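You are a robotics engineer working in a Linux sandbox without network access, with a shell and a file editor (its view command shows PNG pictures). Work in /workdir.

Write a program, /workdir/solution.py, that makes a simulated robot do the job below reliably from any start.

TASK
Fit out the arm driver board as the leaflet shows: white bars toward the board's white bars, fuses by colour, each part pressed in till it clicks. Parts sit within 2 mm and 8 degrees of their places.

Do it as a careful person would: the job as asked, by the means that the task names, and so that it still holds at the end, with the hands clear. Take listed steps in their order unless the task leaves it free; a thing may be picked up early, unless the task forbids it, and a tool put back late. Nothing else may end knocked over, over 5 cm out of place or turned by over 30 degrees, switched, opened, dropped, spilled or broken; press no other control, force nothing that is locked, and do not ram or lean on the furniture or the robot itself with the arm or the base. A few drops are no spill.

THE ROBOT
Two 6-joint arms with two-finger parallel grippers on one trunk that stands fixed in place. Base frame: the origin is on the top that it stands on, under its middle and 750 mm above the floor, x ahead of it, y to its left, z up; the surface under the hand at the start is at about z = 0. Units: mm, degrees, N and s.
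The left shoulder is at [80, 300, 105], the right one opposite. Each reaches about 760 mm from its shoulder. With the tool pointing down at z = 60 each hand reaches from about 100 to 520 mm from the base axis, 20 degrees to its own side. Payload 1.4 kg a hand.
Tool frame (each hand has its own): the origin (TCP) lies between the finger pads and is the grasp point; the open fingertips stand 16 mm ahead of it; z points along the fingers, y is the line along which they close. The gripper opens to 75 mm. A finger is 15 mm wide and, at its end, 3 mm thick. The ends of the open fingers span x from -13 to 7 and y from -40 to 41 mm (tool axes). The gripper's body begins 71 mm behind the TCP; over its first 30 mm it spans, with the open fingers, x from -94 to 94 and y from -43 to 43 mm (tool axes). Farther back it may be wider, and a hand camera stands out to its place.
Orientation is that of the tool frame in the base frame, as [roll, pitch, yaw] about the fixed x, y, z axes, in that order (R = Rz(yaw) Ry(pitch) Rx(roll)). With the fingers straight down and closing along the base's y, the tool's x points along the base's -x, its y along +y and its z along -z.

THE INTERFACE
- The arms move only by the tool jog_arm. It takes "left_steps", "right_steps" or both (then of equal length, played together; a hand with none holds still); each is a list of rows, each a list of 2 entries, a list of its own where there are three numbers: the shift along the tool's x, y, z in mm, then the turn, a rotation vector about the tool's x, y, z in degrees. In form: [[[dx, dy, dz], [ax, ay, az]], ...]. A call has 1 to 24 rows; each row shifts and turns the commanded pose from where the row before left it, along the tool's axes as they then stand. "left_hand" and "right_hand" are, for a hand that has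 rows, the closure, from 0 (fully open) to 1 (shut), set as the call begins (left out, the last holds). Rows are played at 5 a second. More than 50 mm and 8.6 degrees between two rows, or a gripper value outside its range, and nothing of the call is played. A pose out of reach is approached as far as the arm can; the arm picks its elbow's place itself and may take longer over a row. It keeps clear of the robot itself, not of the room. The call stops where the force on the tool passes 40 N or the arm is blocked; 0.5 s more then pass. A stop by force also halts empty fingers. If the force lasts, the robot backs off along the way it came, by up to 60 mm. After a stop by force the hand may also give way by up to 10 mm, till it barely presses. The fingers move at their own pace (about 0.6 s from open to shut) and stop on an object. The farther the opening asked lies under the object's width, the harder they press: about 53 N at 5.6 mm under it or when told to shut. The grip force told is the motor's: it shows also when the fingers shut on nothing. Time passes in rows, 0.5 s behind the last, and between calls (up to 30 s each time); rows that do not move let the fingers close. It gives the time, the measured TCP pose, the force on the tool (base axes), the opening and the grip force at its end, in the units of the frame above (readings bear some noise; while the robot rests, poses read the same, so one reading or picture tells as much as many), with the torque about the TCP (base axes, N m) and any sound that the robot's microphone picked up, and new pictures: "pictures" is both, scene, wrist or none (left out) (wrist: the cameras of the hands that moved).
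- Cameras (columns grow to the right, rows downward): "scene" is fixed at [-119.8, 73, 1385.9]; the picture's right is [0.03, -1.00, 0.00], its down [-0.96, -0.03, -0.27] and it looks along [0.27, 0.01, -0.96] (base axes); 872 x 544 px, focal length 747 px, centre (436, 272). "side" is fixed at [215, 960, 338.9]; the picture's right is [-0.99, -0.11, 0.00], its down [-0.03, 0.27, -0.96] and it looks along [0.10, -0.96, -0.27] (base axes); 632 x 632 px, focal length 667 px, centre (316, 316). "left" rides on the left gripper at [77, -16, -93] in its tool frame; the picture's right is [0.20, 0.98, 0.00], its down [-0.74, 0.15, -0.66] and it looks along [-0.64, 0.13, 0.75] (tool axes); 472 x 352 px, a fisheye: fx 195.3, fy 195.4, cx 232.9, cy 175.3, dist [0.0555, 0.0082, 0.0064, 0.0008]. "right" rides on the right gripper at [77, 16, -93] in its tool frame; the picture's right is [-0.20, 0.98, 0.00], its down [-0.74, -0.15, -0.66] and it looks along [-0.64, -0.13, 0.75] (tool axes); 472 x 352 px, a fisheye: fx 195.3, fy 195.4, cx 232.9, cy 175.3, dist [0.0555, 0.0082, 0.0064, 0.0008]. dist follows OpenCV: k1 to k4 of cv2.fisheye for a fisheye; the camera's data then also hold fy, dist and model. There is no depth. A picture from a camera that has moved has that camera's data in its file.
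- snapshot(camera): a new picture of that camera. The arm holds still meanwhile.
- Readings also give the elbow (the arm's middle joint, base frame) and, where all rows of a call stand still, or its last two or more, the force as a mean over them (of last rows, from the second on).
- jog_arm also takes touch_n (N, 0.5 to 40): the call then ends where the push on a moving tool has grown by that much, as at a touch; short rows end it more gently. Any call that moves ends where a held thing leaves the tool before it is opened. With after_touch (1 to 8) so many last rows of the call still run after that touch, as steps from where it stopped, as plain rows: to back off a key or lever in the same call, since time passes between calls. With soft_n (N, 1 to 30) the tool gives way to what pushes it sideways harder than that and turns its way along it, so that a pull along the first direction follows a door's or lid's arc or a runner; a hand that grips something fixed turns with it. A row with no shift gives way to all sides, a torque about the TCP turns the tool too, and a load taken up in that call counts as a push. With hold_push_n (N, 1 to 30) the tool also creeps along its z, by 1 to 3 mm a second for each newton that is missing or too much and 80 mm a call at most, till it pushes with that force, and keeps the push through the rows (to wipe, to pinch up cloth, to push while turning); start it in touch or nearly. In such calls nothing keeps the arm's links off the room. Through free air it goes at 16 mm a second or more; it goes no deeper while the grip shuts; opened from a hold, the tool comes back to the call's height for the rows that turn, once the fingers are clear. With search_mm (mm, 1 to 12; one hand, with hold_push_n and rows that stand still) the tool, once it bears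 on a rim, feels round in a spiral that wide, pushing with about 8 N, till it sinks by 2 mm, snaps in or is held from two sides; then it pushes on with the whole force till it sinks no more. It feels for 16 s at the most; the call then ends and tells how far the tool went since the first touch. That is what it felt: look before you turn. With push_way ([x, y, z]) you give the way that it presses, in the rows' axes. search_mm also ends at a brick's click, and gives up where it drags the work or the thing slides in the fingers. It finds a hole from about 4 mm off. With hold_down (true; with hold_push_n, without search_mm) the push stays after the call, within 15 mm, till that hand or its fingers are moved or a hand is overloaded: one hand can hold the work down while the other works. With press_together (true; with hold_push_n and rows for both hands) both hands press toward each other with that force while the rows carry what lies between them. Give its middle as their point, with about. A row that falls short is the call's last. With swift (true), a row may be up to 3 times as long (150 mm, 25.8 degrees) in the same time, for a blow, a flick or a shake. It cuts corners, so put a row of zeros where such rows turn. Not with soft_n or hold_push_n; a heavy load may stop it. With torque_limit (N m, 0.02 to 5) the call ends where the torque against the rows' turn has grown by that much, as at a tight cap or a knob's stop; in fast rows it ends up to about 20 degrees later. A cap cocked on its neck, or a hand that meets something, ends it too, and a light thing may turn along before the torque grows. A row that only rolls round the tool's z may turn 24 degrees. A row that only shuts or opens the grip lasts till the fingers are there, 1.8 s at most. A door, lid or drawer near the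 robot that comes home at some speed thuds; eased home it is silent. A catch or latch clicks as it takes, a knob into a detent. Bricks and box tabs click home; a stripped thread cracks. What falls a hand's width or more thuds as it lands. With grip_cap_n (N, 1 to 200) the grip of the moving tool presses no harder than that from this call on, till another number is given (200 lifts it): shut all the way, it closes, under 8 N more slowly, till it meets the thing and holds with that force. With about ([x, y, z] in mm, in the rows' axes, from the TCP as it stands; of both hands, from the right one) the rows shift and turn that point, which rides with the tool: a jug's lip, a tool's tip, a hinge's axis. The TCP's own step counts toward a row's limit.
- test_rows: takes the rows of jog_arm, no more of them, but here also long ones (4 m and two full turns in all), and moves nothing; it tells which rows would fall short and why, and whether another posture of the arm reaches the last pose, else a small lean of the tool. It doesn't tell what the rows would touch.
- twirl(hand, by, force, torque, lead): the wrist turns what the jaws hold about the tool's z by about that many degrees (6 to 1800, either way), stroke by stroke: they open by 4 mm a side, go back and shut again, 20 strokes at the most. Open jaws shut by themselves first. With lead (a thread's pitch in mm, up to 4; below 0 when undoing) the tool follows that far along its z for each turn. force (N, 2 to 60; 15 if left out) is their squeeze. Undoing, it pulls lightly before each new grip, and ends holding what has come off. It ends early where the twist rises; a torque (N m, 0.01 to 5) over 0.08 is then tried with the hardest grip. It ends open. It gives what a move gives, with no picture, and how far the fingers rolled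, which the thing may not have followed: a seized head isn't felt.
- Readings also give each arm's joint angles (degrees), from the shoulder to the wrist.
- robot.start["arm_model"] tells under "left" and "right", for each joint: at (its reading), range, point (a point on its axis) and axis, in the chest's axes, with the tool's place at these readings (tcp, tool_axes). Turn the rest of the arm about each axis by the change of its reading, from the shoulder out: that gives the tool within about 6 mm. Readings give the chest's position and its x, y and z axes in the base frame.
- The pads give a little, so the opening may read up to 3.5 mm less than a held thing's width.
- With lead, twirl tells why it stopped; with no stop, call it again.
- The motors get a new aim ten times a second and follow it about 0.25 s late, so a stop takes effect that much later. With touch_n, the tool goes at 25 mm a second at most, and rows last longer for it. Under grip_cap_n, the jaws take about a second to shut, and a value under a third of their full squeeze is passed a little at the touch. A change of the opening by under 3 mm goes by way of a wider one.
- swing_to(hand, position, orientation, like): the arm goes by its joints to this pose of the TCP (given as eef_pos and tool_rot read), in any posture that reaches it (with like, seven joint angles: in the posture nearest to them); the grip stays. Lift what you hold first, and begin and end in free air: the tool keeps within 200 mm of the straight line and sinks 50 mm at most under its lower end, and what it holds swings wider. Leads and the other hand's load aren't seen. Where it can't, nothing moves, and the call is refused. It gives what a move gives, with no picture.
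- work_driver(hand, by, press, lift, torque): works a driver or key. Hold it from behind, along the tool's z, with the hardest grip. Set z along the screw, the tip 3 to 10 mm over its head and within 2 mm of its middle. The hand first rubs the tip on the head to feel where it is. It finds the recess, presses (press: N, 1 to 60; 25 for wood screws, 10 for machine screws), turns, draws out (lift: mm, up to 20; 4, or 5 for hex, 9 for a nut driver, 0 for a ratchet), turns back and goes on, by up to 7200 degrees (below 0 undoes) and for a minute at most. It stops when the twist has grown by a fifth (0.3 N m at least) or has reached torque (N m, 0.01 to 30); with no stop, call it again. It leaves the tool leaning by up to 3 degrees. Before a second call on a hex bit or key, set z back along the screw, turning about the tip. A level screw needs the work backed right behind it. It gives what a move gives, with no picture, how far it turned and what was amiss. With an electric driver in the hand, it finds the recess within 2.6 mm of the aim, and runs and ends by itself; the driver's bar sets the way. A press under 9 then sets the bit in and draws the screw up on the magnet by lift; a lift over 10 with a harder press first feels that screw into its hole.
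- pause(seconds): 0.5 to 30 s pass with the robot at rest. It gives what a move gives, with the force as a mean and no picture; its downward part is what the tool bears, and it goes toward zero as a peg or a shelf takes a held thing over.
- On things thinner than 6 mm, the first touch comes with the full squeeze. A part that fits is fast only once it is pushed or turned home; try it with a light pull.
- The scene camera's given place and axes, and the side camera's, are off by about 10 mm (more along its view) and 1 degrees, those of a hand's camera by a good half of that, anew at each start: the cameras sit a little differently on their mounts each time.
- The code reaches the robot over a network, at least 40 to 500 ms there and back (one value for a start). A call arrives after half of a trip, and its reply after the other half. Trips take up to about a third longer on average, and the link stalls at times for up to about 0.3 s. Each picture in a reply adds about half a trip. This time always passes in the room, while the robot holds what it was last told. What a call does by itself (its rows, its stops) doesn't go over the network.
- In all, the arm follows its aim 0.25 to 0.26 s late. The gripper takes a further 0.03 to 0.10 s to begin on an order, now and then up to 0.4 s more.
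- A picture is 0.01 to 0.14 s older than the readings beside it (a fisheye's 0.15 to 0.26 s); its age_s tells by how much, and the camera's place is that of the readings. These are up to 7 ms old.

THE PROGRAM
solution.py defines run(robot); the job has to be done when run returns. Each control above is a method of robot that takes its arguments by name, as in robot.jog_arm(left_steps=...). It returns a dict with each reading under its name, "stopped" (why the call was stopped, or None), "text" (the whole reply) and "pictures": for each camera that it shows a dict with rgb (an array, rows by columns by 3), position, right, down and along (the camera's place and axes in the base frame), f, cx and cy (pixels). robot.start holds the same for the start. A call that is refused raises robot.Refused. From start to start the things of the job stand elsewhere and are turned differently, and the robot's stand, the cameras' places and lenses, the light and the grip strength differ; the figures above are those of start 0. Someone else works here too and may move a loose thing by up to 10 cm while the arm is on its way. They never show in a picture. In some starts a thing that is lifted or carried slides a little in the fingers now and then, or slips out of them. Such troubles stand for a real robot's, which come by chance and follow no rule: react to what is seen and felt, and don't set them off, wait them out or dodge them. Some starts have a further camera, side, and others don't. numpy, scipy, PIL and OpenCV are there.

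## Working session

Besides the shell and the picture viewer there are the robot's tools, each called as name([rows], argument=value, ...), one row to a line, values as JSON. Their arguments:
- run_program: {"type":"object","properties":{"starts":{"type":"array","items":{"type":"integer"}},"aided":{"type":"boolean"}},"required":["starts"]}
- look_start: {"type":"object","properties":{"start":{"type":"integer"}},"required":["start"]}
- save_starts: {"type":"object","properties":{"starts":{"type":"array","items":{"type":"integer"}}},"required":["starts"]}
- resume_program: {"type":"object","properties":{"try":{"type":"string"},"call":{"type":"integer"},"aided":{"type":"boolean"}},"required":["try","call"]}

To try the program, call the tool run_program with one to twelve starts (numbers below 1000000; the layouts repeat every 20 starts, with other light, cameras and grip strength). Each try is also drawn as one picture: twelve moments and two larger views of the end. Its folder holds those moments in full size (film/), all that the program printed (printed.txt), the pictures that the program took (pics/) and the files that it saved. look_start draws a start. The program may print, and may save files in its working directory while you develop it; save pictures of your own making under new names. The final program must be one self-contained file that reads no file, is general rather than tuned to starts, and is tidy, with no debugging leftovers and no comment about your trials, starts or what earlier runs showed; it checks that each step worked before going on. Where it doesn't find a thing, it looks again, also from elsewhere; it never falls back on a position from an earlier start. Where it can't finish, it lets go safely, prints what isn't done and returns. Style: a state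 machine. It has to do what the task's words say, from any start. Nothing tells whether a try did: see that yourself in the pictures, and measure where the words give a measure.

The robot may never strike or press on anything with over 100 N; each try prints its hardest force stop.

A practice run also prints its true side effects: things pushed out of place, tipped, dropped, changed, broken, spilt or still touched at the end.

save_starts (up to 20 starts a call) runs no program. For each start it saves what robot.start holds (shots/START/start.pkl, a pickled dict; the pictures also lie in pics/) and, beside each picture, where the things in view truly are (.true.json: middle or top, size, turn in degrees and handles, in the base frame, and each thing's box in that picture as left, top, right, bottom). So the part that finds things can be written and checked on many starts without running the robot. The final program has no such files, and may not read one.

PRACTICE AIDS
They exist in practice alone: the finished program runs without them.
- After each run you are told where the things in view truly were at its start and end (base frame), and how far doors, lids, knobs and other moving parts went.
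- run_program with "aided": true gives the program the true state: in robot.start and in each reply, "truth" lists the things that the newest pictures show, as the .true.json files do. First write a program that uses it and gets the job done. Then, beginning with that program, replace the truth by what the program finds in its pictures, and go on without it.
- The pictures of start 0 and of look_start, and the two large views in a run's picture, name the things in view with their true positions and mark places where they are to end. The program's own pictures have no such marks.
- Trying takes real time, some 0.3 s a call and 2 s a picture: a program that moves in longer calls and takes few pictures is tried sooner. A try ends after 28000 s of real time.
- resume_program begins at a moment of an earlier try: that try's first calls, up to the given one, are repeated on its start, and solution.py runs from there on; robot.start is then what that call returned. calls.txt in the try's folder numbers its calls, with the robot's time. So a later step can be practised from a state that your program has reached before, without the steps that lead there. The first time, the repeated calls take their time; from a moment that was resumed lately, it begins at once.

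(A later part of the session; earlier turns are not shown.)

```bash
cd /workdir && cat src/h_world.py src/f_find.py
```

```text
# ---------------------------------------------------------------------- world

@dataclass(eq=False)
class Part:
    """A loose part.  Until it has been seen from near, only its place counts, not its turn."""
    kind: Kind
    T: np.ndarray
    score: float
    exact: bool = False
    shunned: int = 0  # how often no plan was found for it

    @property
    def middle(self):
        return self.kind.middle(self.T)


@dataclass(eq=False)
class Seat:
    """A part's place on the board."""
    kind: Kind
    T: np.ndarray
    taken: bool = False


class World:
    """What is known of the things on the table."""

    POLE = [disc("", 0, 0, 52, 0, 60)[1], disc("", 0, 0, 36, 0, 300)[1]]
    TRAY_EDGE = Model(TRAY_RIM + [TRAY_CARD])
    CELL = 3.0

    def __init__(self, calibration):
        self.calibration, self.kinds = calibration, leaflet_order()
        self.seats = [Seat(kind, T) for kind in self.kinds for T in kind.seats]
        self.trays = (Landmark("modules tray", modules_tray_solids(), ("pink",), 10),
                      Landmark("fuse tray", fuse_tray_solids(), ("pink",), 11))
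        self.leaflet, self.parts = None, []
        self.model_board()

    def model_board(self):
        solids = board_solids()
        for seat in self.seats:
            if seat.taken:
                solids += [(":".join([ink, seat.kind.name, *rest]), corners)
                           for material, corners in moved(seat.T, seat.kind.solids)
                           for ink, *rest in [material.split(":")] if corners[:, 2].max() > 26]
        self.board = Landmark("board", solids, ("pcb", "socket", "red", "yellow", "purple", "orange"), 19)

    def place(self, landmark):
        return self.calibration.place(landmark.name)

    def refresh(self, views):
        """Gives views their cameras' poses by the newest calibration."""
        for view in views:
            T = self.calibration.camera(view.side, view.q, view.way)
            view.T, view.fingers = T, (view.fingers[0], T @ inv(view.T) @ view.fingers[1])

    def complete(self):
        return all(self.place(landmark) is not None for landmark in (self.board, *self.trays))

    def learn(self, landmark, view, found):
        """Takes a landmark's fit to a view into the calibration.  Returns its pose as the view then shows it."""
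        seen, before = inv(view.T) @ found.T, self.place(landmark)
        self.calibration.add(view, landmark.name, found)
        self.calibration.solve()
        self.refresh([view])
        if before is not None and landmark in self.trays:
            self.carry(before, self.place(landmark))
        return view.T @ seen

    def register(self, view):
        """Looks for the board and the trays in a view and learns from them."""
        for landmark in (self.board, *self.trays):
            if found := landmark.find(view.hide(*view.fingers, 4 if view.sure else 12), self.place(landmark)):
                self.learn(landmark, view, found)

    def carry(self, before, after):
        """The parts in a tray go along with it."""
        for part in self.parts:
            if (abs(apply(inv(before), [part.middle])[0, :2]) < TRAY_BOTTOM[1][-1, :2]).all():
                part.T = after @ inv(before) @ part.T

    def fixtures(self):
        """The board and the trays, as models with their poses."""
        pairs = [(landmark.model, self.place(landmark)) for landmark in (self.board, *self.trays)]
        pairs += [(self.TRAY_EDGE, self.place(tray)) for tray in self.trays]
        return [(model, T) for model, T in pairs if T is not None]

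    def scenery(self, without=None):
        return self.fixtures() + [(part.kind.model, part.T) for part in self.parts if part.exact and part is not without]

    def sides(self):
        """The table is known between these y; beyond the trays lie other things."""
        edges = [apply(self.place(tray), TRAY_BOTTOM[1])[:, 1] for tray in self.trays if self.place(tray) is not None]
        return (np.min(edges) - 15, np.max(edges) + 15) if len(edges) == 2 else (0, 0)

    def terrain(self, without=None):
        low, high = self.sides()
        obstacles = [*self.POLE, box("", (720, 800), (-950, 950), (0, 300))[1],
                     box("", (10, 800), (high, 950), (0, 88))[1], box("", (10, 800), (-950, low), (0, 42 if low else 88))[1]]
        leaflet = self.leaflet if self.leaflet is not None else flat_pose(455, 0, -90 * DEG) @ np.diag([4, 1, 1, 1])
        obstacles += [apply(leaflet, corners) for corners in LEAFLET_SLICES]
        obstacles += [apply(T, corners) for model, T in self.scenery(without) for corners in model.solids]
        obstacles += [disc("", *part.middle[:2], part.kind.radius + 3, 0, 38)[1]
                      for part in self.parts if not part.exact and part is not without]
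        floors = [apply(self.place(tray), TRAY_BOTTOM[1]) for tray in self.trays if self.place(tray) is not None]
        return Terrain(floors, obstacles)

    def colour_maps(self, views, cells, terrain):
        """For each kind: how much of its colour the views show over each cell of the table."""
        inks = sorted({ink for kind in self.kinds for ink in kind.colours})
        maps, weights, fixtures = np.zeros((len(self.kinds),) + cells.shape[:2], np.float32), 0.15, self.fixtures()
        for view in views:
            weight = view_weight(view, cells + (0, 0, 12), terrain)
            if weight.any():
                patch = Patch(view, cells[weight > 0][::7], 30)
                marks = np.zeros(view.image.shape[:2] + (len(inks),), np.float32)
                marks[patch.low[1]:, patch.low[0]:][:patch.height, :patch.width] = evidence(
                    patch.image, inks, patch.backdrops(fixtures))
                for total, kind in zip(maps, self.kinds):
                    image = np.maximum(marks[..., [inks.index(ink) for ink in kind.colours]].max(-1), 0)
                    total += weight * view.sample(cells + (0, 0, 2 + 0.6 * kind.height), image)[0]
                weights = weights + weight
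        return (maps / weights).astype(np.float32)

    def spot_parts(self, views, x, y):
        """Finds anew the parts that lie within a rectangle of the table."""
        self.parts = [part for part in self.parts if not (x[0] < part.middle[0] < x[1] and y[0] < part.middle[1] < y[1])]
        terrain, cells = self.terrain(), grid(np.add(x, (-30, 30)), np.add(y, (-30, 30)), self.CELL)
        low, high = self.sides()
        free = (terrain.layers[terrain.cells(cells)][..., 0] < 10) | (cells[..., 1] < low) | (cells[..., 1] > high)
        for side in SIDES:
            free &= (abs(cells - ARM_FOOT[side])[..., :2] > (52, 108)).any(-1)
        self.found = [] #DEV
        for kind, colour in list(zip(self.kinds, self.colour_maps(views, cells, terrain)))[::-1]:
            for part in self.parts:
                free &= np.linalg.norm((cells - part.middle)[..., :2], axis=-1) > part.kind.radius + 3
            size = 0.35 * kind.radius / self.CELL
            blobs = (smooth(colour * free, size) - 1.5 * smooth(colour * free, 3 * size)) * free
            blobs[(cells[..., 1] < low) | (cells[..., 1] > high)] *= 0.3
            peaks = np.flatnonzero((blobs == cv2.dilate(blobs, np.ones((17, 17)))) & (blobs > 0.02))
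            wanted = sum(seat.kind is kind and not seat.taken for seat in self.seats)
            found = [self.check_spot(kind, views, cells.reshape(-1, 3)[peak], blobs.ravel()[peak], terrain)
                     for peak in peaks[np.argsort(-blobs.ravel()[peaks])][:wanted + 2 if wanted else 0]]
            self.found += found #DEV
            found = sorted(found, key=lambda part: -part.score)
            for k, part in enumerate(found):
                if part.score > (4 if k < wanted else 0.4 * found[wanted - 1].score + 15) and not self.near(part.middle, 20):
                    self.parts.append(part)

    def check_spot(self, kind, views, spot, strength, terrain):
        """A part at a spot that has its colour, scored by how well its model suits the best views."""
        spot = np.r_[spot[:2], terrain.floor[terrain.cells(spot)]]
        weights = np.array([view_weight(view, spot + [[(0, 0, 12)]], terrain).item() for view in views])
        best = [views[i] for i in np.argsort(-weights)[:3] if weights[i] > 0.25 * weights.max()]
        if not best:
            return Part(kind, shift(*spot), 0)
        match = kind.identify(best, spot, 12, self.scenery())
        part = Part(kind, match.T, strength * max(match.agreement, 0) * match.explained)
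        part.dev = strength, match.agreement, match.explained #DEV
        return part

    def measure(self, part, views, terrain):
        """Finds a part's pose from near views, and tells whether that worked."""
        kind = part.kind
        views = [view for view in views if view.share_seen(apply(part.T, kind.corners)) > 0.7]
        if not views:
            return False
        spot = np.r_[part.middle[:2], terrain.floor[terrain.cells(part.middle)]]
        found = kind.identify(views, spot, 16, self.scenery(part))
        colour = kind.looks.colour_share(views, found.T, self.fixtures())
        dprint("   measure %s %s ag %.2f ex %.0f col %.2f tilt %.0f" % (kind.name, kind.middle(found.T), found.agreement, found.explained, colour, np.arccos(found.T[2, 2]) / DEG)) #DEV
        if found.agreement < 0.25 or found.explained < 180 or colour < 0.1:
            return False
        corners = apply(found.T, kind.corners)
        rise = terrain.height(corners).min()
        sight = np.mean([kind.middle(found.T) - view.T[:3, 3] for view in views], 0)
        part.T, part.exact = shift(*sight * (-rise / sight[2] if rise < 4 else 0)) @ found.T, True
        return True

    def near(self, point, reach):
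        return [part for part in self.parts if np.linalg.norm((part.middle - point)[:2]) < reach]


def view_weight(view, points, terrain):
    """How sharply and how steeply a view shows a grid of points; zero where they are hidden."""
    rays = view.T[:3, 3] - points
    distance = np.linalg.norm(rays, axis=-1)
    shown = view.sample(points)[1] & terrain.in_sight(points, view.T[:3, 3])
    return shown * (view.focal[0] * rays[..., 2] / distance ** 2) ** 2

# ------------------------------------------------------------- finding things

TONE_AXES = np.array([(1 / 3, 1 / 3, 1 / 3), (0.707, -0.707, 0), (0.408, 0.408, -0.816)], np.float32).T


def tone(colours):
    """Brightness and two axes of hue, all logarithmic."""
    return np.log(np.maximum(colours, 0) + 0.06).astype(np.float32) @ TONE_AXES


def likeness(tones, colour):
    """From 0 to 1: whether tones could be those of a colour, in other light or somewhat washed out."""
    wanted = tone(np.asarray(colour, np.float32))
    hue, seen = wanted[..., 1:], tones[..., 1:]
    strength = np.linalg.norm(hue, axis=-1)
    share = np.clip((seen * hue).sum(-1) / (strength ** 2 + 1e-4), 0.55, 1.6)
    tolerance = 0.03 + 0.14 * strength + 0.025 * np.exp(-wanted[..., 0])
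    tint = ((seen - share[..., None] * hue) ** 2).sum(-1) / tolerance ** 2
    light = np.maximum(abs(tones[..., 0] - wanted[..., 0]) - 0.25, 0) / 0.25
    return np.exp(-(tint + light ** 2) / 2)


def evidence(image, inks, behind=()):
    """For each ink from -1 to 1: how much more the pixels look like it than like the ground or what is behind.

    Grey is taken for shadow where it is wide, and for slate under a sheen where it is narrow.
    """
    tones = tone(image)
    like = {name: likeness(tones, np.array(PAINT[name]) / 255) for name in {*inks, "table", "tray", "shadow"}}
    narrow = np.clip(4 * cv2.morphologyEx(tones[..., 0], cv2.MORPH_BLACKHAT, np.ones((13, 13))) - 1, 0, 1)
    like["slate"] = np.maximum(like.get("slate", 0), narrow)
    ground = np.max([like[name] for name in ("table", "tray", "shadow")], 0) * (1 - narrow)
    ground = np.max([ground] + [likeness(tones, colour) for colour in behind], 0)
    return np.stack([like[ink] - ground for ink in inks], -1).astype(np.float32)


def grid(x, y, cell, z=0.0):
    """Points of a rectangle, rows along y and columns along x."""
    return np.stack(np.broadcast_arrays(*np.meshgrid(np.arange(*x, cell), np.arange(*y, cell)), z), -1).astype(float)


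class Landmark:
    """A large thing with a flat pattern: the board, a tray or the leaflet."""

    CELL = 4

    def __init__(self, name, solids, inks, height):
        self.name, self.model, self.inks, self.height = name, Model(solids), inks, height
        self.keys = np.array([corners.mean(0) for material, corners in solids if material.split(":")[0] in inks])
        self.reach = int(np.linalg.norm(self.model.points[:, :2], axis=1).max() / self.CELL + 1) * self.CELL
        plan = np.zeros((2 * self.reach + 1,) * 2, np.uint8)
        for material, corners in sorted(solids, key=lambda solid: solid[1][:, 2].max()):
            ink = material.split(":")[0]
            outline = cv2.convexHull((corners[:, :2] + self.reach).round().astype(np.int32))
            cv2.fillConvexPoly(plan, outline, inks.index(ink) + 1 if ink in inks else 0)
        self.plan = smooth(np.eye(len(inks) + 1, dtype=np.float32)[plan][..., 1:], 2.5)

    def pattern(self, yaw):
        size = 2 * self.reach // self.CELL + 1
        turn = rot(2, yaw)[:2, :2] / self.CELL
        return cv2.warpAffine(self.plan, np.c_[turn, size // 2 - turn @ (self.reach, self.reach)], (size, size))

    def search(self, view, x, y, yaws, plane=np.eye(4)):
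        """The best score of the pattern within a rectangle of a plane, and the pose that has it."""
        points = grid((x[0] - self.reach, x[1] + self.reach + 1), (y[0] - self.reach, y[1] + self.reach + 1),
                      self.CELL, self.height)
        colours, valid = view.sample(apply(plane, points))
        marks = evidence(colours, self.inks) * valid[..., None]
        best = -1, None
        for yaw in yaws:
            pattern = self.pattern(yaw)
            scores = cv2.matchTemplate(marks, pattern, cv2.TM_CCORR) / pattern.sum()
            row, column = np.unravel_index(scores.argmax(), scores.shape)
            if scores[row, column] > best[0]:
                best = scores[row, column], plane @ flat_pose(x[0] + column * self.CELL, y[0] + row * self.CELL, yaw)
        return best

    def sharp_share(self, view, T):
        """The share of the pattern that a view shows, from near enough and steeply enough."""
        keys = apply(T, self.keys)
        sight = view.T[:3, 3] - keys
        distance = np.linalg.norm(sight, axis=1)
        return (view.sample(keys[None])[1][0] & (distance < 420) & (sight @ T[:3, 2] > 0.4 * distance)).mean()

    def match(self, view, T, share=0.55):
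        """The fit to a view from a pose nearby, if it is a convincing one."""
        if self.sharp_share(view, T) < share:
            return None
        best = fit([view], self.model, T, spread(4, 1.5), ((2, 5), (1, 4)), stiffness=3)
        if best.agreement < 0.6 or gap_between(T, best.T)[0] > 3:
            wide = fit([view], self.model, T, spread(20, 8), ((6, 8), (3, 8), (2, 4), (1, 4)), stiffness=3)
            best = max(best, wide, key=lambda found: found.agreement)
        convincing = best.agreement > 0.38 and best.agreement + best.share > 0.45
        return best if convincing and self.sharp_share(view, best.T) >= share else None

    def find(self, view, T):
        """Looks for the landmark at T and then around there, or anywhere if T is None."""
        if T is None:
            area = (120, 520), (-650, 550)
        elif self.sharp_share(view, T) < 0.55:
            return None
        elif match := self.match(view, T):
            return match
        else:
            area = T[:2, 3:] + (-140, 140)
        score, found = self.search(view, *area, np.arange(0, 360, 6) * DEG)
        return self.match(view, found) if score > 0.15 else None


def find_leaflet(views):
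    """The pose of the leaflet's lower edge, or None: where the views agree on its pattern of green."""
    cell, best = 6, (0.45, None)
    sheet, band = grid((-210, 210), (6, 300), cell), grid((-540, 640), (6, 300), cell)
    pattern = np.any([(abs(sheet[..., :2] - (x, y)) < (length / 2, width / 2)).all(-1)
                      for x, y, length, width in LEAFLET_PICTURES], 0).astype(np.float32)
    greens = [np.clip(tone(view.image) @ np.float32((0, -0.87, 0.5)), 0, 0.2) for view in views]
    for x in range(420, 600, 6):
        edge = flat_pose(x, 0, -90 * DEG)
        green, valid = map(np.array, zip(*(view.sample(apply(edge @ LEAFLET_SLOPE, band), image)
                                           for view, image in zip(views, greens))))
        mean = ((green * valid).sum(0) / (valid.sum(0) + 1)).astype(np.float32)
        scores = cv2.matchTemplate(mean, pattern, cv2.TM_CCOEFF_NORMED)[0]
        if scores.max() > best[0]:
            best = scores.max(), edge @ shift(-330 + cell * scores.argmax())
    return best[1]


def sphere(count):
    """Evenly spread directions."""
    z, angle = 1 - (2 * np.arange(count) + 1) / count, 2.39996 * np.arange(count)
    return np.c_[np.sqrt(1 - z * z) * np.cos(angle), np.sqrt(1 - z * z) * np.sin(angle), z]


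def turns(ups, count):
    """Rotations that bring each of a thing's directions `ups` to the top, at evenly spread yaws."""
    level = np.array([Rotation.align_vectors([(0, 0, 1)], [up])[0].as_matrix() for up in ups])
    return (rot(2, np.arange(count) * 2 * np.pi / count)[:, None] @ level).reshape(-1, 3, 3)


class Looks:
    """A part as dots of ink seen from many directions, to try thousands of poses quickly."""

    DIRECTIONS, DOTS = sphere(200), 200

    def __init__(self, solids, inks):
        self.inks, corners = inks, np.vstack([corners for _, corners in solids])
        self.centre, radius = (corners.min(0) + corners.max(0)) / 2, np.linalg.norm(np.ptp(corners, axis=0)) / 2
        self.corners = corners[ConvexHull(corners).vertices]
        self.dots, self.dot_inks, self.areas, self.radius = [], [], [], radius
        planes = [hull_planes(corners) for _, corners in solids]
        names = np.array([inks.index(material.split(":")[0]) for material, _ in solids])
        k = np.arange(1200) + 0.5
        plate = radius * np.sqrt(k / len(k))[:, None] * np.c_[np.cos(2.39996 * k), np.sin(2.39996 * k), 0 * k]
        for direction, R in zip(self.DIRECTIONS, turns(self.DIRECTIONS, 1)):
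            feet, heights = self.centre + plate @ R, []
            for faces in planes:
                slope = faces[:, :3] @ direction + 1e-9
                levels = -(feet @ faces[:, :3].T + faces[:, 3]) / slope
                top = levels[:, slope > 0].min(1)
                heights.append(np.where(top > levels[:, slope < 0].max(1), top, -np.inf))
            top = np.max(heights, 0)
            hits = np.flatnonzero(np.isfinite(top))
            chosen = hits[np.linspace(0, len(hits) - 1, self.DOTS).astype(int)]
            self.dots.append(feet[chosen] + top[chosen, None] * direction)
            self.dot_inks.append(names[np.argmax(heights, 0)[chosen]])
            self.areas.append(np.pi * radius ** 2 * len(hits) / len(k))
        self.dots, self.dot_inks, self.areas = map(np.array, (self.dots, self.dot_inks, self.areas))

    def lying(self, R, spot):
        """Poses with the middle over a spot and the lowest corner at its height."""
        places = spot - R @ self.centre
        places[:, 2] = spot[..., 2] - (R[:, 2] @ self.corners.T).min(1)
        return pose(R, places)

    def marks(self, view, spot, reach, scenery):
        """The evidence for each ink around a spot."""
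        patch = Patch(view, spot + (self.radius + reach) * sphere(20), 2)
        marks = evidence(patch.image, self.inks, patch.backdrops(scenery)) * patch.valid[..., None]
        return patch, np.pad(smooth(marks, 0.8), ((1, 1), (1, 1), (0, 0)))

    def scores(self, marked, poses, shifts):
        """For each pose and each shift of it: the evidence under its dots, in mm2 and in the mean over the views."""
        total, weights, middle = 0, 0, apply(poses, [self.centre]).mean((0, 1))
        for patch, marks in marked:
            view = patch.view
            direction = ((apply(inv(poses), [view.T[:3, 3]])[:, 0] - self.centre) @ self.DIRECTIONS.T).argmax(1)
            at = view.pixels(apply(poses, self.dots[direction])) - patch.low + 1.5
            moves = np.rint(view.pixels(middle + shifts) - view.pixels(middle)).astype(np.int32)
            column = np.clip(at[..., :1].astype(np.int32) + moves[:, 0], 0, marks.shape[1] - 1)
            row = np.clip(at[..., 1:].astype(np.int32) + moves[:, 1], 0, marks.shape[0] - 1)
            found = marks.ravel()[(row * marks.shape[1] + column) * marks.shape[2] + self.dot_inks[direction][..., None]]
            weight = 1 / np.linalg.norm(view.T[:3, 3] - middle)
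            total, weights = total + weight * found.mean(1) * self.areas[direction][:, None], weights + weight
        return total / weights

    def colour_share(self, views, T, scenery):
        """From -1 to 1: how well the views show the part's colours at a pose."""
        marked = [self.marks(view, apply(T, [self.centre])[0], 2, scenery) for view in views]
        return self.scores(marked, T[None], np.zeros((1, 3))).item() / self.areas.mean()

    def climb(self, marked, poses, shifts, keep):
        """The best few poses, each at its best shift, and their scores."""
        scores = np.vstack([self.scores(marked, batch, shifts) for batch in np.array_split(poses, len(poses) // 200 + 1)])
        order = np.argsort(-scores.max(1))[:keep]
        return pose(p=shifts[scores[order].argmax(1)]) @ poses[order], scores[order].max(1)

    def search(self, marked, poses, reach):
        """Distinct poses that suit the evidence, the best first."""
        steps = np.arange(-reach, reach + 1, 4)
        poses = self.climb(marked, poses, np.array(list(itertools.product(steps, steps, [0]))), 24)[0]
        about = shift(*self.centre)
        for mm, degrees in ((2, 9), (1, 4.5)):
            nudges = about @ exp6(np.c_[np.zeros((7, 3)), np.vstack([np.zeros(3), np.eye(3), -np.eye(3)]) * degrees * DEG])
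            shifts = mm * np.array(list(itertools.product((-1, 0, 1), repeat=3)))
            poses, scores = zip(*(self.climb(marked, T @ nudges @ inv(about), shifts, 1) for T in poses))
            poses, scores = np.vstack(poses), np.hstack(scores)
        distinct = []
        for T in poses[np.argsort(-scores)][:(scores > 0.75 * scores.max()).sum() or 1]:
            if all(gap_between(T, known)[1] > 25 * DEG for known in distinct):
                distinct.append(T)
        return distinct
```

```bash
cd /workdir && cat src/b_vision.py
```

```text
# ----------------------------------------------------------- render and match

def box(material, x, y, z):
    return material, np.array(list(itertools.product(x, y, z)), float)


def block(material, x, y, length, width, z0, z1):
    return box(material, (x - length / 2, x + length / 2), (y - width / 2, y + width / 2), (z0, z1))


def disc(material, x, y, radius, z0, z1):
    angles = (np.arange(8) + 0.5) * np.pi / 4
    return material, np.array([(x + radius * np.cos(a), y + radius * np.sin(a), z) for a in angles for z in (z0, z1)])


def hull_planes(corners):
    planes = ConvexHull(corners).equations
    return planes[np.unique(planes.round(4) + 0.0, axis=0, return_index=True)[1]]


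class Model:
    """Convex solids.  Faces of one material that look the same way form a region of one colour."""

    def __init__(self, solids):
        self.regions, self.spans, self.starts = [], [], []
        planes, ids, points = [], [], []
        for material, corners in solids:
            faces, size = hull_planes(corners), np.ptp(corners, axis=0)
            self.spans.append((len(planes), len(planes) + len(faces)))
            for face in faces:
                axis = int(np.abs(face[:3]).argmax())
                region = (material, axis, 1 if face[axis] > 0 else -1)
                if size.min() < 0.35:
                    region = (material, int(size.argmin()), 1)
                if region not in self.regions:
                    self.regions.append(region)
                planes.append(face)
                ids.append(self.regions.index(region))
            if size.max() > 45:  # long edges bend in a fisheye picture
                i, j = np.triu_indices(len(corners), 1)
                corners = np.vstack([corners] + [corners[i] * t + corners[j] * (1 - t) for t in (0.2, 0.4, 0.6, 0.8)])
            self.starts.append(sum(map(len, points)))
            points.append(corners)
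        self.planes, self.ids, self.points = np.array(planes), np.array(ids), np.vstack(points)
        self.solids = [corners for _, corners in solids]
        self.paint = np.array([PAINT[name.split(":")[0]] for name, _, _ in self.regions]) / 255
        self.rough = np.array([name.endswith(":rough") for name, _, _ in self.regions], np.float32)
        self.facing = np.array([sign * np.eye(3)[axis] for _, axis, sign in self.regions])

    def colours(self, T):
        """The colour to expect of each region under light from above."""
        return self.paint * (0.72 + 0.28 * self.facing @ T[2, :3])[:, None]


class View:
    """A fisheye picture and the pose of its camera."""

    BLUR = 0.85

    def __init__(self, picture, T):
        self.image, self.T, self.scenery = picture["rgb"].astype(np.float32) / 255, T, []
        self.focal = np.array([picture["f"], picture["fy"]])
        self.centre = np.array([picture["cx"], picture["cy"]])
        self.angles = np.linspace(0, 2.2, 600)
        self.radii = self.angles * np.polyval(list(picture["dist"][::-1]) + [1], self.angles ** 2)
        height, width = self.image.shape[:2]
        self.size = np.array([width, height])
        u, v = np.meshgrid(np.arange(width), np.arange(height))
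        self.valid = (np.hypot(u - width / 2, v - height / 2) < width / 2 - 8).astype(np.float32)
        pixels = self.image[::4, ::4]
        bare = (np.ptp(pixels, axis=-1) < 0.16 * pixels.max(-1)) & (pixels.min(-1) > 0.2)
        bare &= np.tensordot(T[2, :3], self.rays(u[::4, ::4], v[::4, ::4]), 1) < -0.3
        if bare.sum() > 300:
            self.image *= 0.65 / np.median(pixels[bare])

    def project(self, points):
        """Pixels of points given in the camera's frame."""
        r = np.hypot(points[..., 0], points[..., 1]) + 1e-9
        radius = np.interp(np.arctan2(r, points[..., 2]), self.angles, self.radii)
        return points[..., :2] * (radius / r)[..., None] * self.focal + self.centre

    def pixels(self, points):
        """Pixels of points given in the world."""
        return self.project((points - self.T[:3, 3]) @ self.T[:3, :3])

    def rays(self, u, v):
        x, y = (u - self.centre[0]) / self.focal[0], (v - self.centre[1]) / self.focal[1]
        r = np.hypot(x, y) + 1e-9
        angle = np.interp(r, self.radii, self.angles)
        return np.stack([x * np.sin(angle) / r, y * np.sin(angle) / r, np.cos(angle)])

    def sample(self, points, image=None):
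        """Colours at a grid of world points, and where they are valid."""
        at = self.pixels(points).astype(np.float32)
        source = self.image if image is None else image
        return cv2.remap(source, at, None, cv2.INTER_LINEAR), cv2.remap(self.valid, at, None, cv2.INTER_LINEAR) > 0.99

    def hide(self, model, T, margin):
        """A copy of the view in which a model, grown by some pixels, is masked out."""
        mask = np.zeros(self.valid.shape, np.uint8)
        for corners in np.split(self.pixels(apply(T, model.points)), model.starts[1:]):
            cv2.fillConvexPoly(mask, cv2.convexHull(corners.round().astype(np.int32)), 1)
        view = copy.copy(self)
        view.valid = self.valid * (1 - cv2.dilate(mask, np.ones((2 * margin + 1,) * 2, np.uint8)))
        return view

    def share_seen(self, points):
        return self.sample(points[None])[1].mean()


def smooth(image, sigma):
    size = 2 * int(2.6 * sigma + 0.5) + 1
    return cv2.GaussianBlur(image, (size, size), sigma, borderType=cv2.BORDER_REPLICATE).reshape(image.shape)


def fill(image, known):
    """Spreads the known pixels into the rest."""
    weight = known.astype(np.float32)[..., None] + 1e-9
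    both = np.concatenate([image * weight, weight], -1)
    total = both + both.mean((0, 1)) * 1e-5
    for k, sigma in enumerate((1.2, 3, 8)):
        total += smooth(both, sigma) * 0.03 ** (k + 1)
    return total[..., :3] / total[..., 3:]


class Patch:
    """The part of a view around some world points, in cells of `step` pixels with 2 x 2 rays each."""

    FINE = 2

    def __init__(self, view, points, margin, step=1):
        at = view.pixels(points)
        low = np.clip(at.min(0) - margin, 0, view.size - 4 * step).astype(int)
        high = np.clip(at.max(0) + margin, low + 4 * step, view.size).astype(int)
        self.view, self.step, self.low = view, step, low
        self.width, self.height = width, height = (high - low) // step
        cut = np.s_[low[1]:low[1] + height * step, low[0]:low[0] + width * step]
        self.image = cv2.resize(view.image[cut], (width, height), interpolation=cv2.INTER_AREA)
        self.valid = cv2.resize(view.valid[cut], (width, height), interpolation=cv2.INTER_AREA)
        self.blur = view.BLUR / step
        if step > 1:
            self.image, self.blur = smooth(self.image, 0.7), np.hypot(self.blur, 0.7)
        j, i = np.meshgrid(np.arange(width * self.FINE), np.arange(height * self.FINE))
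        self.cell = i // self.FINE * width + j // self.FINE
        u = low[0] - 0.5 + (j + (i * 0.382 + 0.2) % 1) * step / self.FINE
        v = low[1] - 0.5 + (i + (j * 0.382 + 0.7) % 1) * step / self.FINE
        self.rays = view.rays(u, v).astype(np.float32)
        self.set_scenery(())

    def set_scenery(self, scenery):
        """Renders the (model, pose) pairs that stay put while another model is matched."""
        self.near, self.label = np.zeros(self.cell.shape, np.float32), np.zeros(self.cell.shape, np.int32)
        self.colours = np.zeros((1, 3))
        for model, T in scenery:
            self.cast(model, T, self.near, self.label, len(self.colours))
            self.colours = np.vstack([self.colours, model.colours(T)])

    def backdrops(self, scenery):
        """The scenery in its paint, several times and a little shifted; white where there is none."""
        self.set_scenery(scenery)
        self.colours[0] = 1
        image = self.colours.astype(np.float32)[self.label[::self.FINE, ::self.FINE]]
        return [np.roll(image, way, (0, 1)) for way in ((0, 0), (-2, -1), (1, -2), (2, 1), (-1, 2))]

    def cast(self, model, T, near, label, first):
        """Draws region numbers from `first` on into label, and inverse distances into near."""
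        T = inv(self.view.T) @ T
        normals = model.planes[:, :3] @ T[:3, :3].T
        offsets = normals @ T[:3, 3] - model.planes[:, 3]
        scaled = (normals / np.where(abs(offsets) < 1e-6, 1e-6, offsets)[:, None]).astype(np.float32)
        at = (self.view.project(apply(T, model.points)) - self.low + 0.5) * self.FINE / self.step
        lows = np.clip(np.minimum.reduceat(at, model.starts) - 2, 0, near.shape[::-1]).astype(int).tolist()
        highs = np.clip(np.maximum.reduceat(at, model.starts) + 3, 0, near.shape[::-1]).astype(int).tolist()
        for (a, b), (x0, y0), (x1, y1) in zip(model.spans, lows, highs):
            if x1 <= x0 or y1 <= y0:
                continue
            front = offsets[a:b] < 0
            if not front.any():
                continue
            rays = self.rays[:, y0:y1, x0:x1].reshape(3, -1)
            entries = scaled[a:b][front] @ rays
            entry = entries.min(0)
            hit = np.flatnonzero((entry > near[y0:y1, x0:x1].ravel()) & (entry > (scaled[a:b][~front] @ rays).max(0)))
            y, x = np.divmod(hit, x1 - x0)
            near[y + y0, x + x0] = entry[hit]
            label[y + y0, x + x0] = first + model.ids[a:b][front][entries[:, hit].argmin(0)]


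class Match:
    """How well a model at pose T explains a patch, with the colours of its regions left free."""

    def __init__(self, patch, model, T, stiffness=1.0):
        self.patch, self.model, self.T = patch, model, T
        self.noise, self.band = (0.06, 3) if patch.step == 1 else (0.1, 5)
        self.near, label = patch.near.copy(), patch.label.copy()
        patch.cast(model, T, self.near, label, len(patch.colours))
        expected = np.vstack([patch.colours, model.colours(T)])
        present = np.bincount(label.ravel(), minlength=len(expected)) > 0
        present[0] = True
        self.used = np.flatnonzero(present)
        self.label = (np.cumsum(present) - 1)[label]
        self.own = self.used >= len(patch.colours)
        count = len(self.used)
        shares = np.bincount((patch.cell * count + self.label).ravel(), minlength=patch.valid.size * count)
        shares = smooth(shares.astype(np.float32).reshape(patch.height, patch.width, -1) / patch.FINE ** 2, patch.blur)
        self.cover = shares[..., self.own].sum(-1)
        self.area = (self.cover * patch.valid).sum()
        bare = (shares[..., 0] > 0.97) & (patch.valid > 0.9)
        if patch.step == 1 or not bare.any():
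            self.ground = fill(patch.image, bare)
        else:
            self.ground = np.broadcast_to(np.median(patch.image[bare], 0), patch.image.shape)
        self.shares, seen = shares, (patch.image - shares[..., :1] * self.ground).reshape(-1, 3)
        self.valid = patch.valid * (1 - 0.9 * shares[..., self.own] @ model.rough[self.used[self.own] - len(patch.colours)])
        shares, valid = shares[..., 1:].reshape(len(seen), -1), self.valid.ravel()
        self.expected, weight = expected[self.used[1:]], valid
        for _ in range(2):
            weighted = shares * weight[:, None]
            self.colours = np.linalg.solve(weighted.T @ shares + stiffness * np.eye(count - 1),
                                           weighted.T @ seen + stiffness * self.expected).astype(np.float32)
            rest = seen - shares @ self.colours
            weight = valid / (1 + (rest ** 2).sum(1) / (3 * self.noise) ** 2)
        self.areas, self.rest = valid @ shares, rest.reshape(patch.image.shape)
        self.trust = weight.reshape(patch.height, patch.width, 1)
        self.detail = self.high_pass(self.rest)
        error = (self.detail ** 2).sum(-1).ravel() / self.noise ** 2
        self.weight, self.cost = valid / (1 + error), valid @ np.log1p(error)

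    def high_pass(self, image):
        """Takes out slow changes of light, such as shadows and sheen."""
        return image - smooth(image * self.trust, self.band) / (smooth(self.trust, self.band) + 1e-4)

    def edges(self, *images):
        """A weight that is high along the model's edges, and the fine detail of the images."""
        valid = self.patch.valid[..., None]
        lines = smooth(np.abs(np.gradient(self.shares[..., self.own], axis=(0, 1))).sum((0, 3)), 1)
        details = [(image - smooth(image * valid, 2) / (smooth(valid, 2) + 1e-4)) * valid for image in images]
        return np.minimum(lines / 0.3, 1) * self.valid ** 2, *details

    def agreement(self):
        """How well the picture's edges correlate with those of the model in its paint."""
        painted = self.shares[..., 1:] @ self.expected.astype(np.float32) + self.shares[..., :1] * self.ground
        weight, drawn, seen = self.edges(painted, self.patch.image)
        both, first, second = ((weight * (a * b).sum(-1)).sum() for a, b in ((drawn, seen), (drawn, drawn), (seen, seen)))
        return both / np.sqrt(first * second + 1e-9)

    def edge_strength(self):
        """Along the model's edges, by length and contrast: what the picture has, and what the model leaves over."""
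        weight, *details = self.edges(self.patch.image, self.rest.astype(np.float32))
        view = self.patch.view
        scale = np.linalg.norm(view.T[:3, 3] - self.T[:3, 3]) / view.focal[0]
        return [scale * (weight * np.log1p((detail ** 2).sum(-1) / 0.04 ** 2)).sum() for detail in details]

    def slopes(self):
        """Change of the picture with a step of the pose in the model's own frame."""
        patch = self.patch
        T = inv(patch.view.T) @ self.T
        label, near, cell, width = self.label.ravel(), self.near.ravel(), patch.cell.ravel(), self.label.shape[1]
        table, ground = np.vstack([(0, 0, 0), self.colours]).astype(np.float32), self.ground.reshape(-1, 3)
        slopes = np.zeros(patch.valid.size * 18)
        for axis, stride in enumerate((1, width)):
            a = np.flatnonzero(label[:-stride] != label[stride:])
            a = a[a % width < width - 1]
            front = np.where(near[a] > near[a + stride], a, a + stride)
            a, front = a[self.own[label[front]]], front[self.own[label[front]]]
            b = a + stride
            points = (patch.rays.reshape(3, -1)[:, front] / near[front]).T.astype(float)
            at = patch.view.project(points + 0.01 * np.vstack([(0, 0, 0), T[:3, :3].T])[:, None])[..., axis]
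            flow = (at[1:] - at[0]).T * 100 / (patch.step * patch.FINE)
            flow = np.hstack([flow, np.cross(apply(inv(T), points), flow)])
            before, after = (np.where(label[i, None] == 0, ground[cell[i]], table[label[i]]) for i in (a, b))
            change = ((before - after)[:, :, None] * flow[:, None, :]).ravel() / 2
            for i in (a, b):
                slopes += np.bincount((cell[i][:, None] * 18 + np.arange(18)).ravel(), change, slopes.size)
        slopes = slopes.astype(np.float32).reshape(patch.height, patch.width, 18)
        return self.high_pass(smooth(slopes, patch.blur)).reshape(-1, 6)

    def normal_equations(self):
        slopes = self.slopes()
        weighted = slopes * np.repeat(self.weight, 3)[:, None] / self.noise ** 2
        return (weighted.T @ slopes).astype(float), (weighted.T @ self.detail.ravel()).astype(float)


@dataclass
class Fit:
    T: np.ndarray
    information: np.ndarray
    matches: list

    @property
    def agreement(self):
        return np.average([match.agreement() for match in self.matches],
                          weights=[np.sqrt(match.area) + 1e-6 for match in self.matches])

    @cached_property
    def edges(self):
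        return np.mean([match.edge_strength() for match in self.matches], 0)

    @property
    def explained(self):
        """How much of the pictures' edges the model accounts for."""
        return self.edges[0] - self.edges[1]

    @property
    def share(self):
        return self.explained / (self.edges[0] + 1e-6)


def fit(views, model, T, sigma, levels=((2, 5), (1, 5)), scenery=(), stiffness=1.0, wobble=0.0):
    """Moves a model from T until it matches the views, coarse to fine.

    Sigma tells how far it may be from T, in its own axes; the cameras may be off by about `wobble` mm, all or each.
    """
    start, prior = T, np.diag(1 / sigma ** 2) if sigma.ndim == 1 else np.linalg.inv(sigma)
    play = np.array([np.diag(spread(mm, 0.3 * mm) ** 2) for mm in np.broadcast_to(wobble, len(views))])
    offsets = np.zeros((len(views), 6))
    for step, rounds in levels:
        patches = [Patch(view, apply(T, model.points), 7 * step, step) for view in views]
        for patch in patches:
            patch.set_scenery([*scenery, *patch.view.scenery])
        for _ in range(rounds):
            matches = [Match(patch, model, T @ exp6(offset), stiffness) for patch, offset in zip(patches, offsets)]
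            normals, pulls = map(np.array, zip(*(match.normal_equations() for match in matches)))
            yields = np.linalg.inv(np.eye(6) + normals @ play)
            pulls = 1.3 * pulls + np.einsum("nij,nj->ni", normals, offsets)
            information = (yields @ normals).sum(0)
            move = np.linalg.solve(information + prior,
                                   np.einsum("nij,nj->i", yields, pulls) + prior @ log6(inv(T) @ start))
            T, before = T @ exp6(move), offsets
            offsets = np.einsum("nij,nj->ni", play @ yields, pulls - normals @ move)
            change = move + offsets - before
            if np.einsum("ni,nij,nj", change, normals, change) < 0.5 * len(views):
                break
    return Fit(T, information, matches)
```

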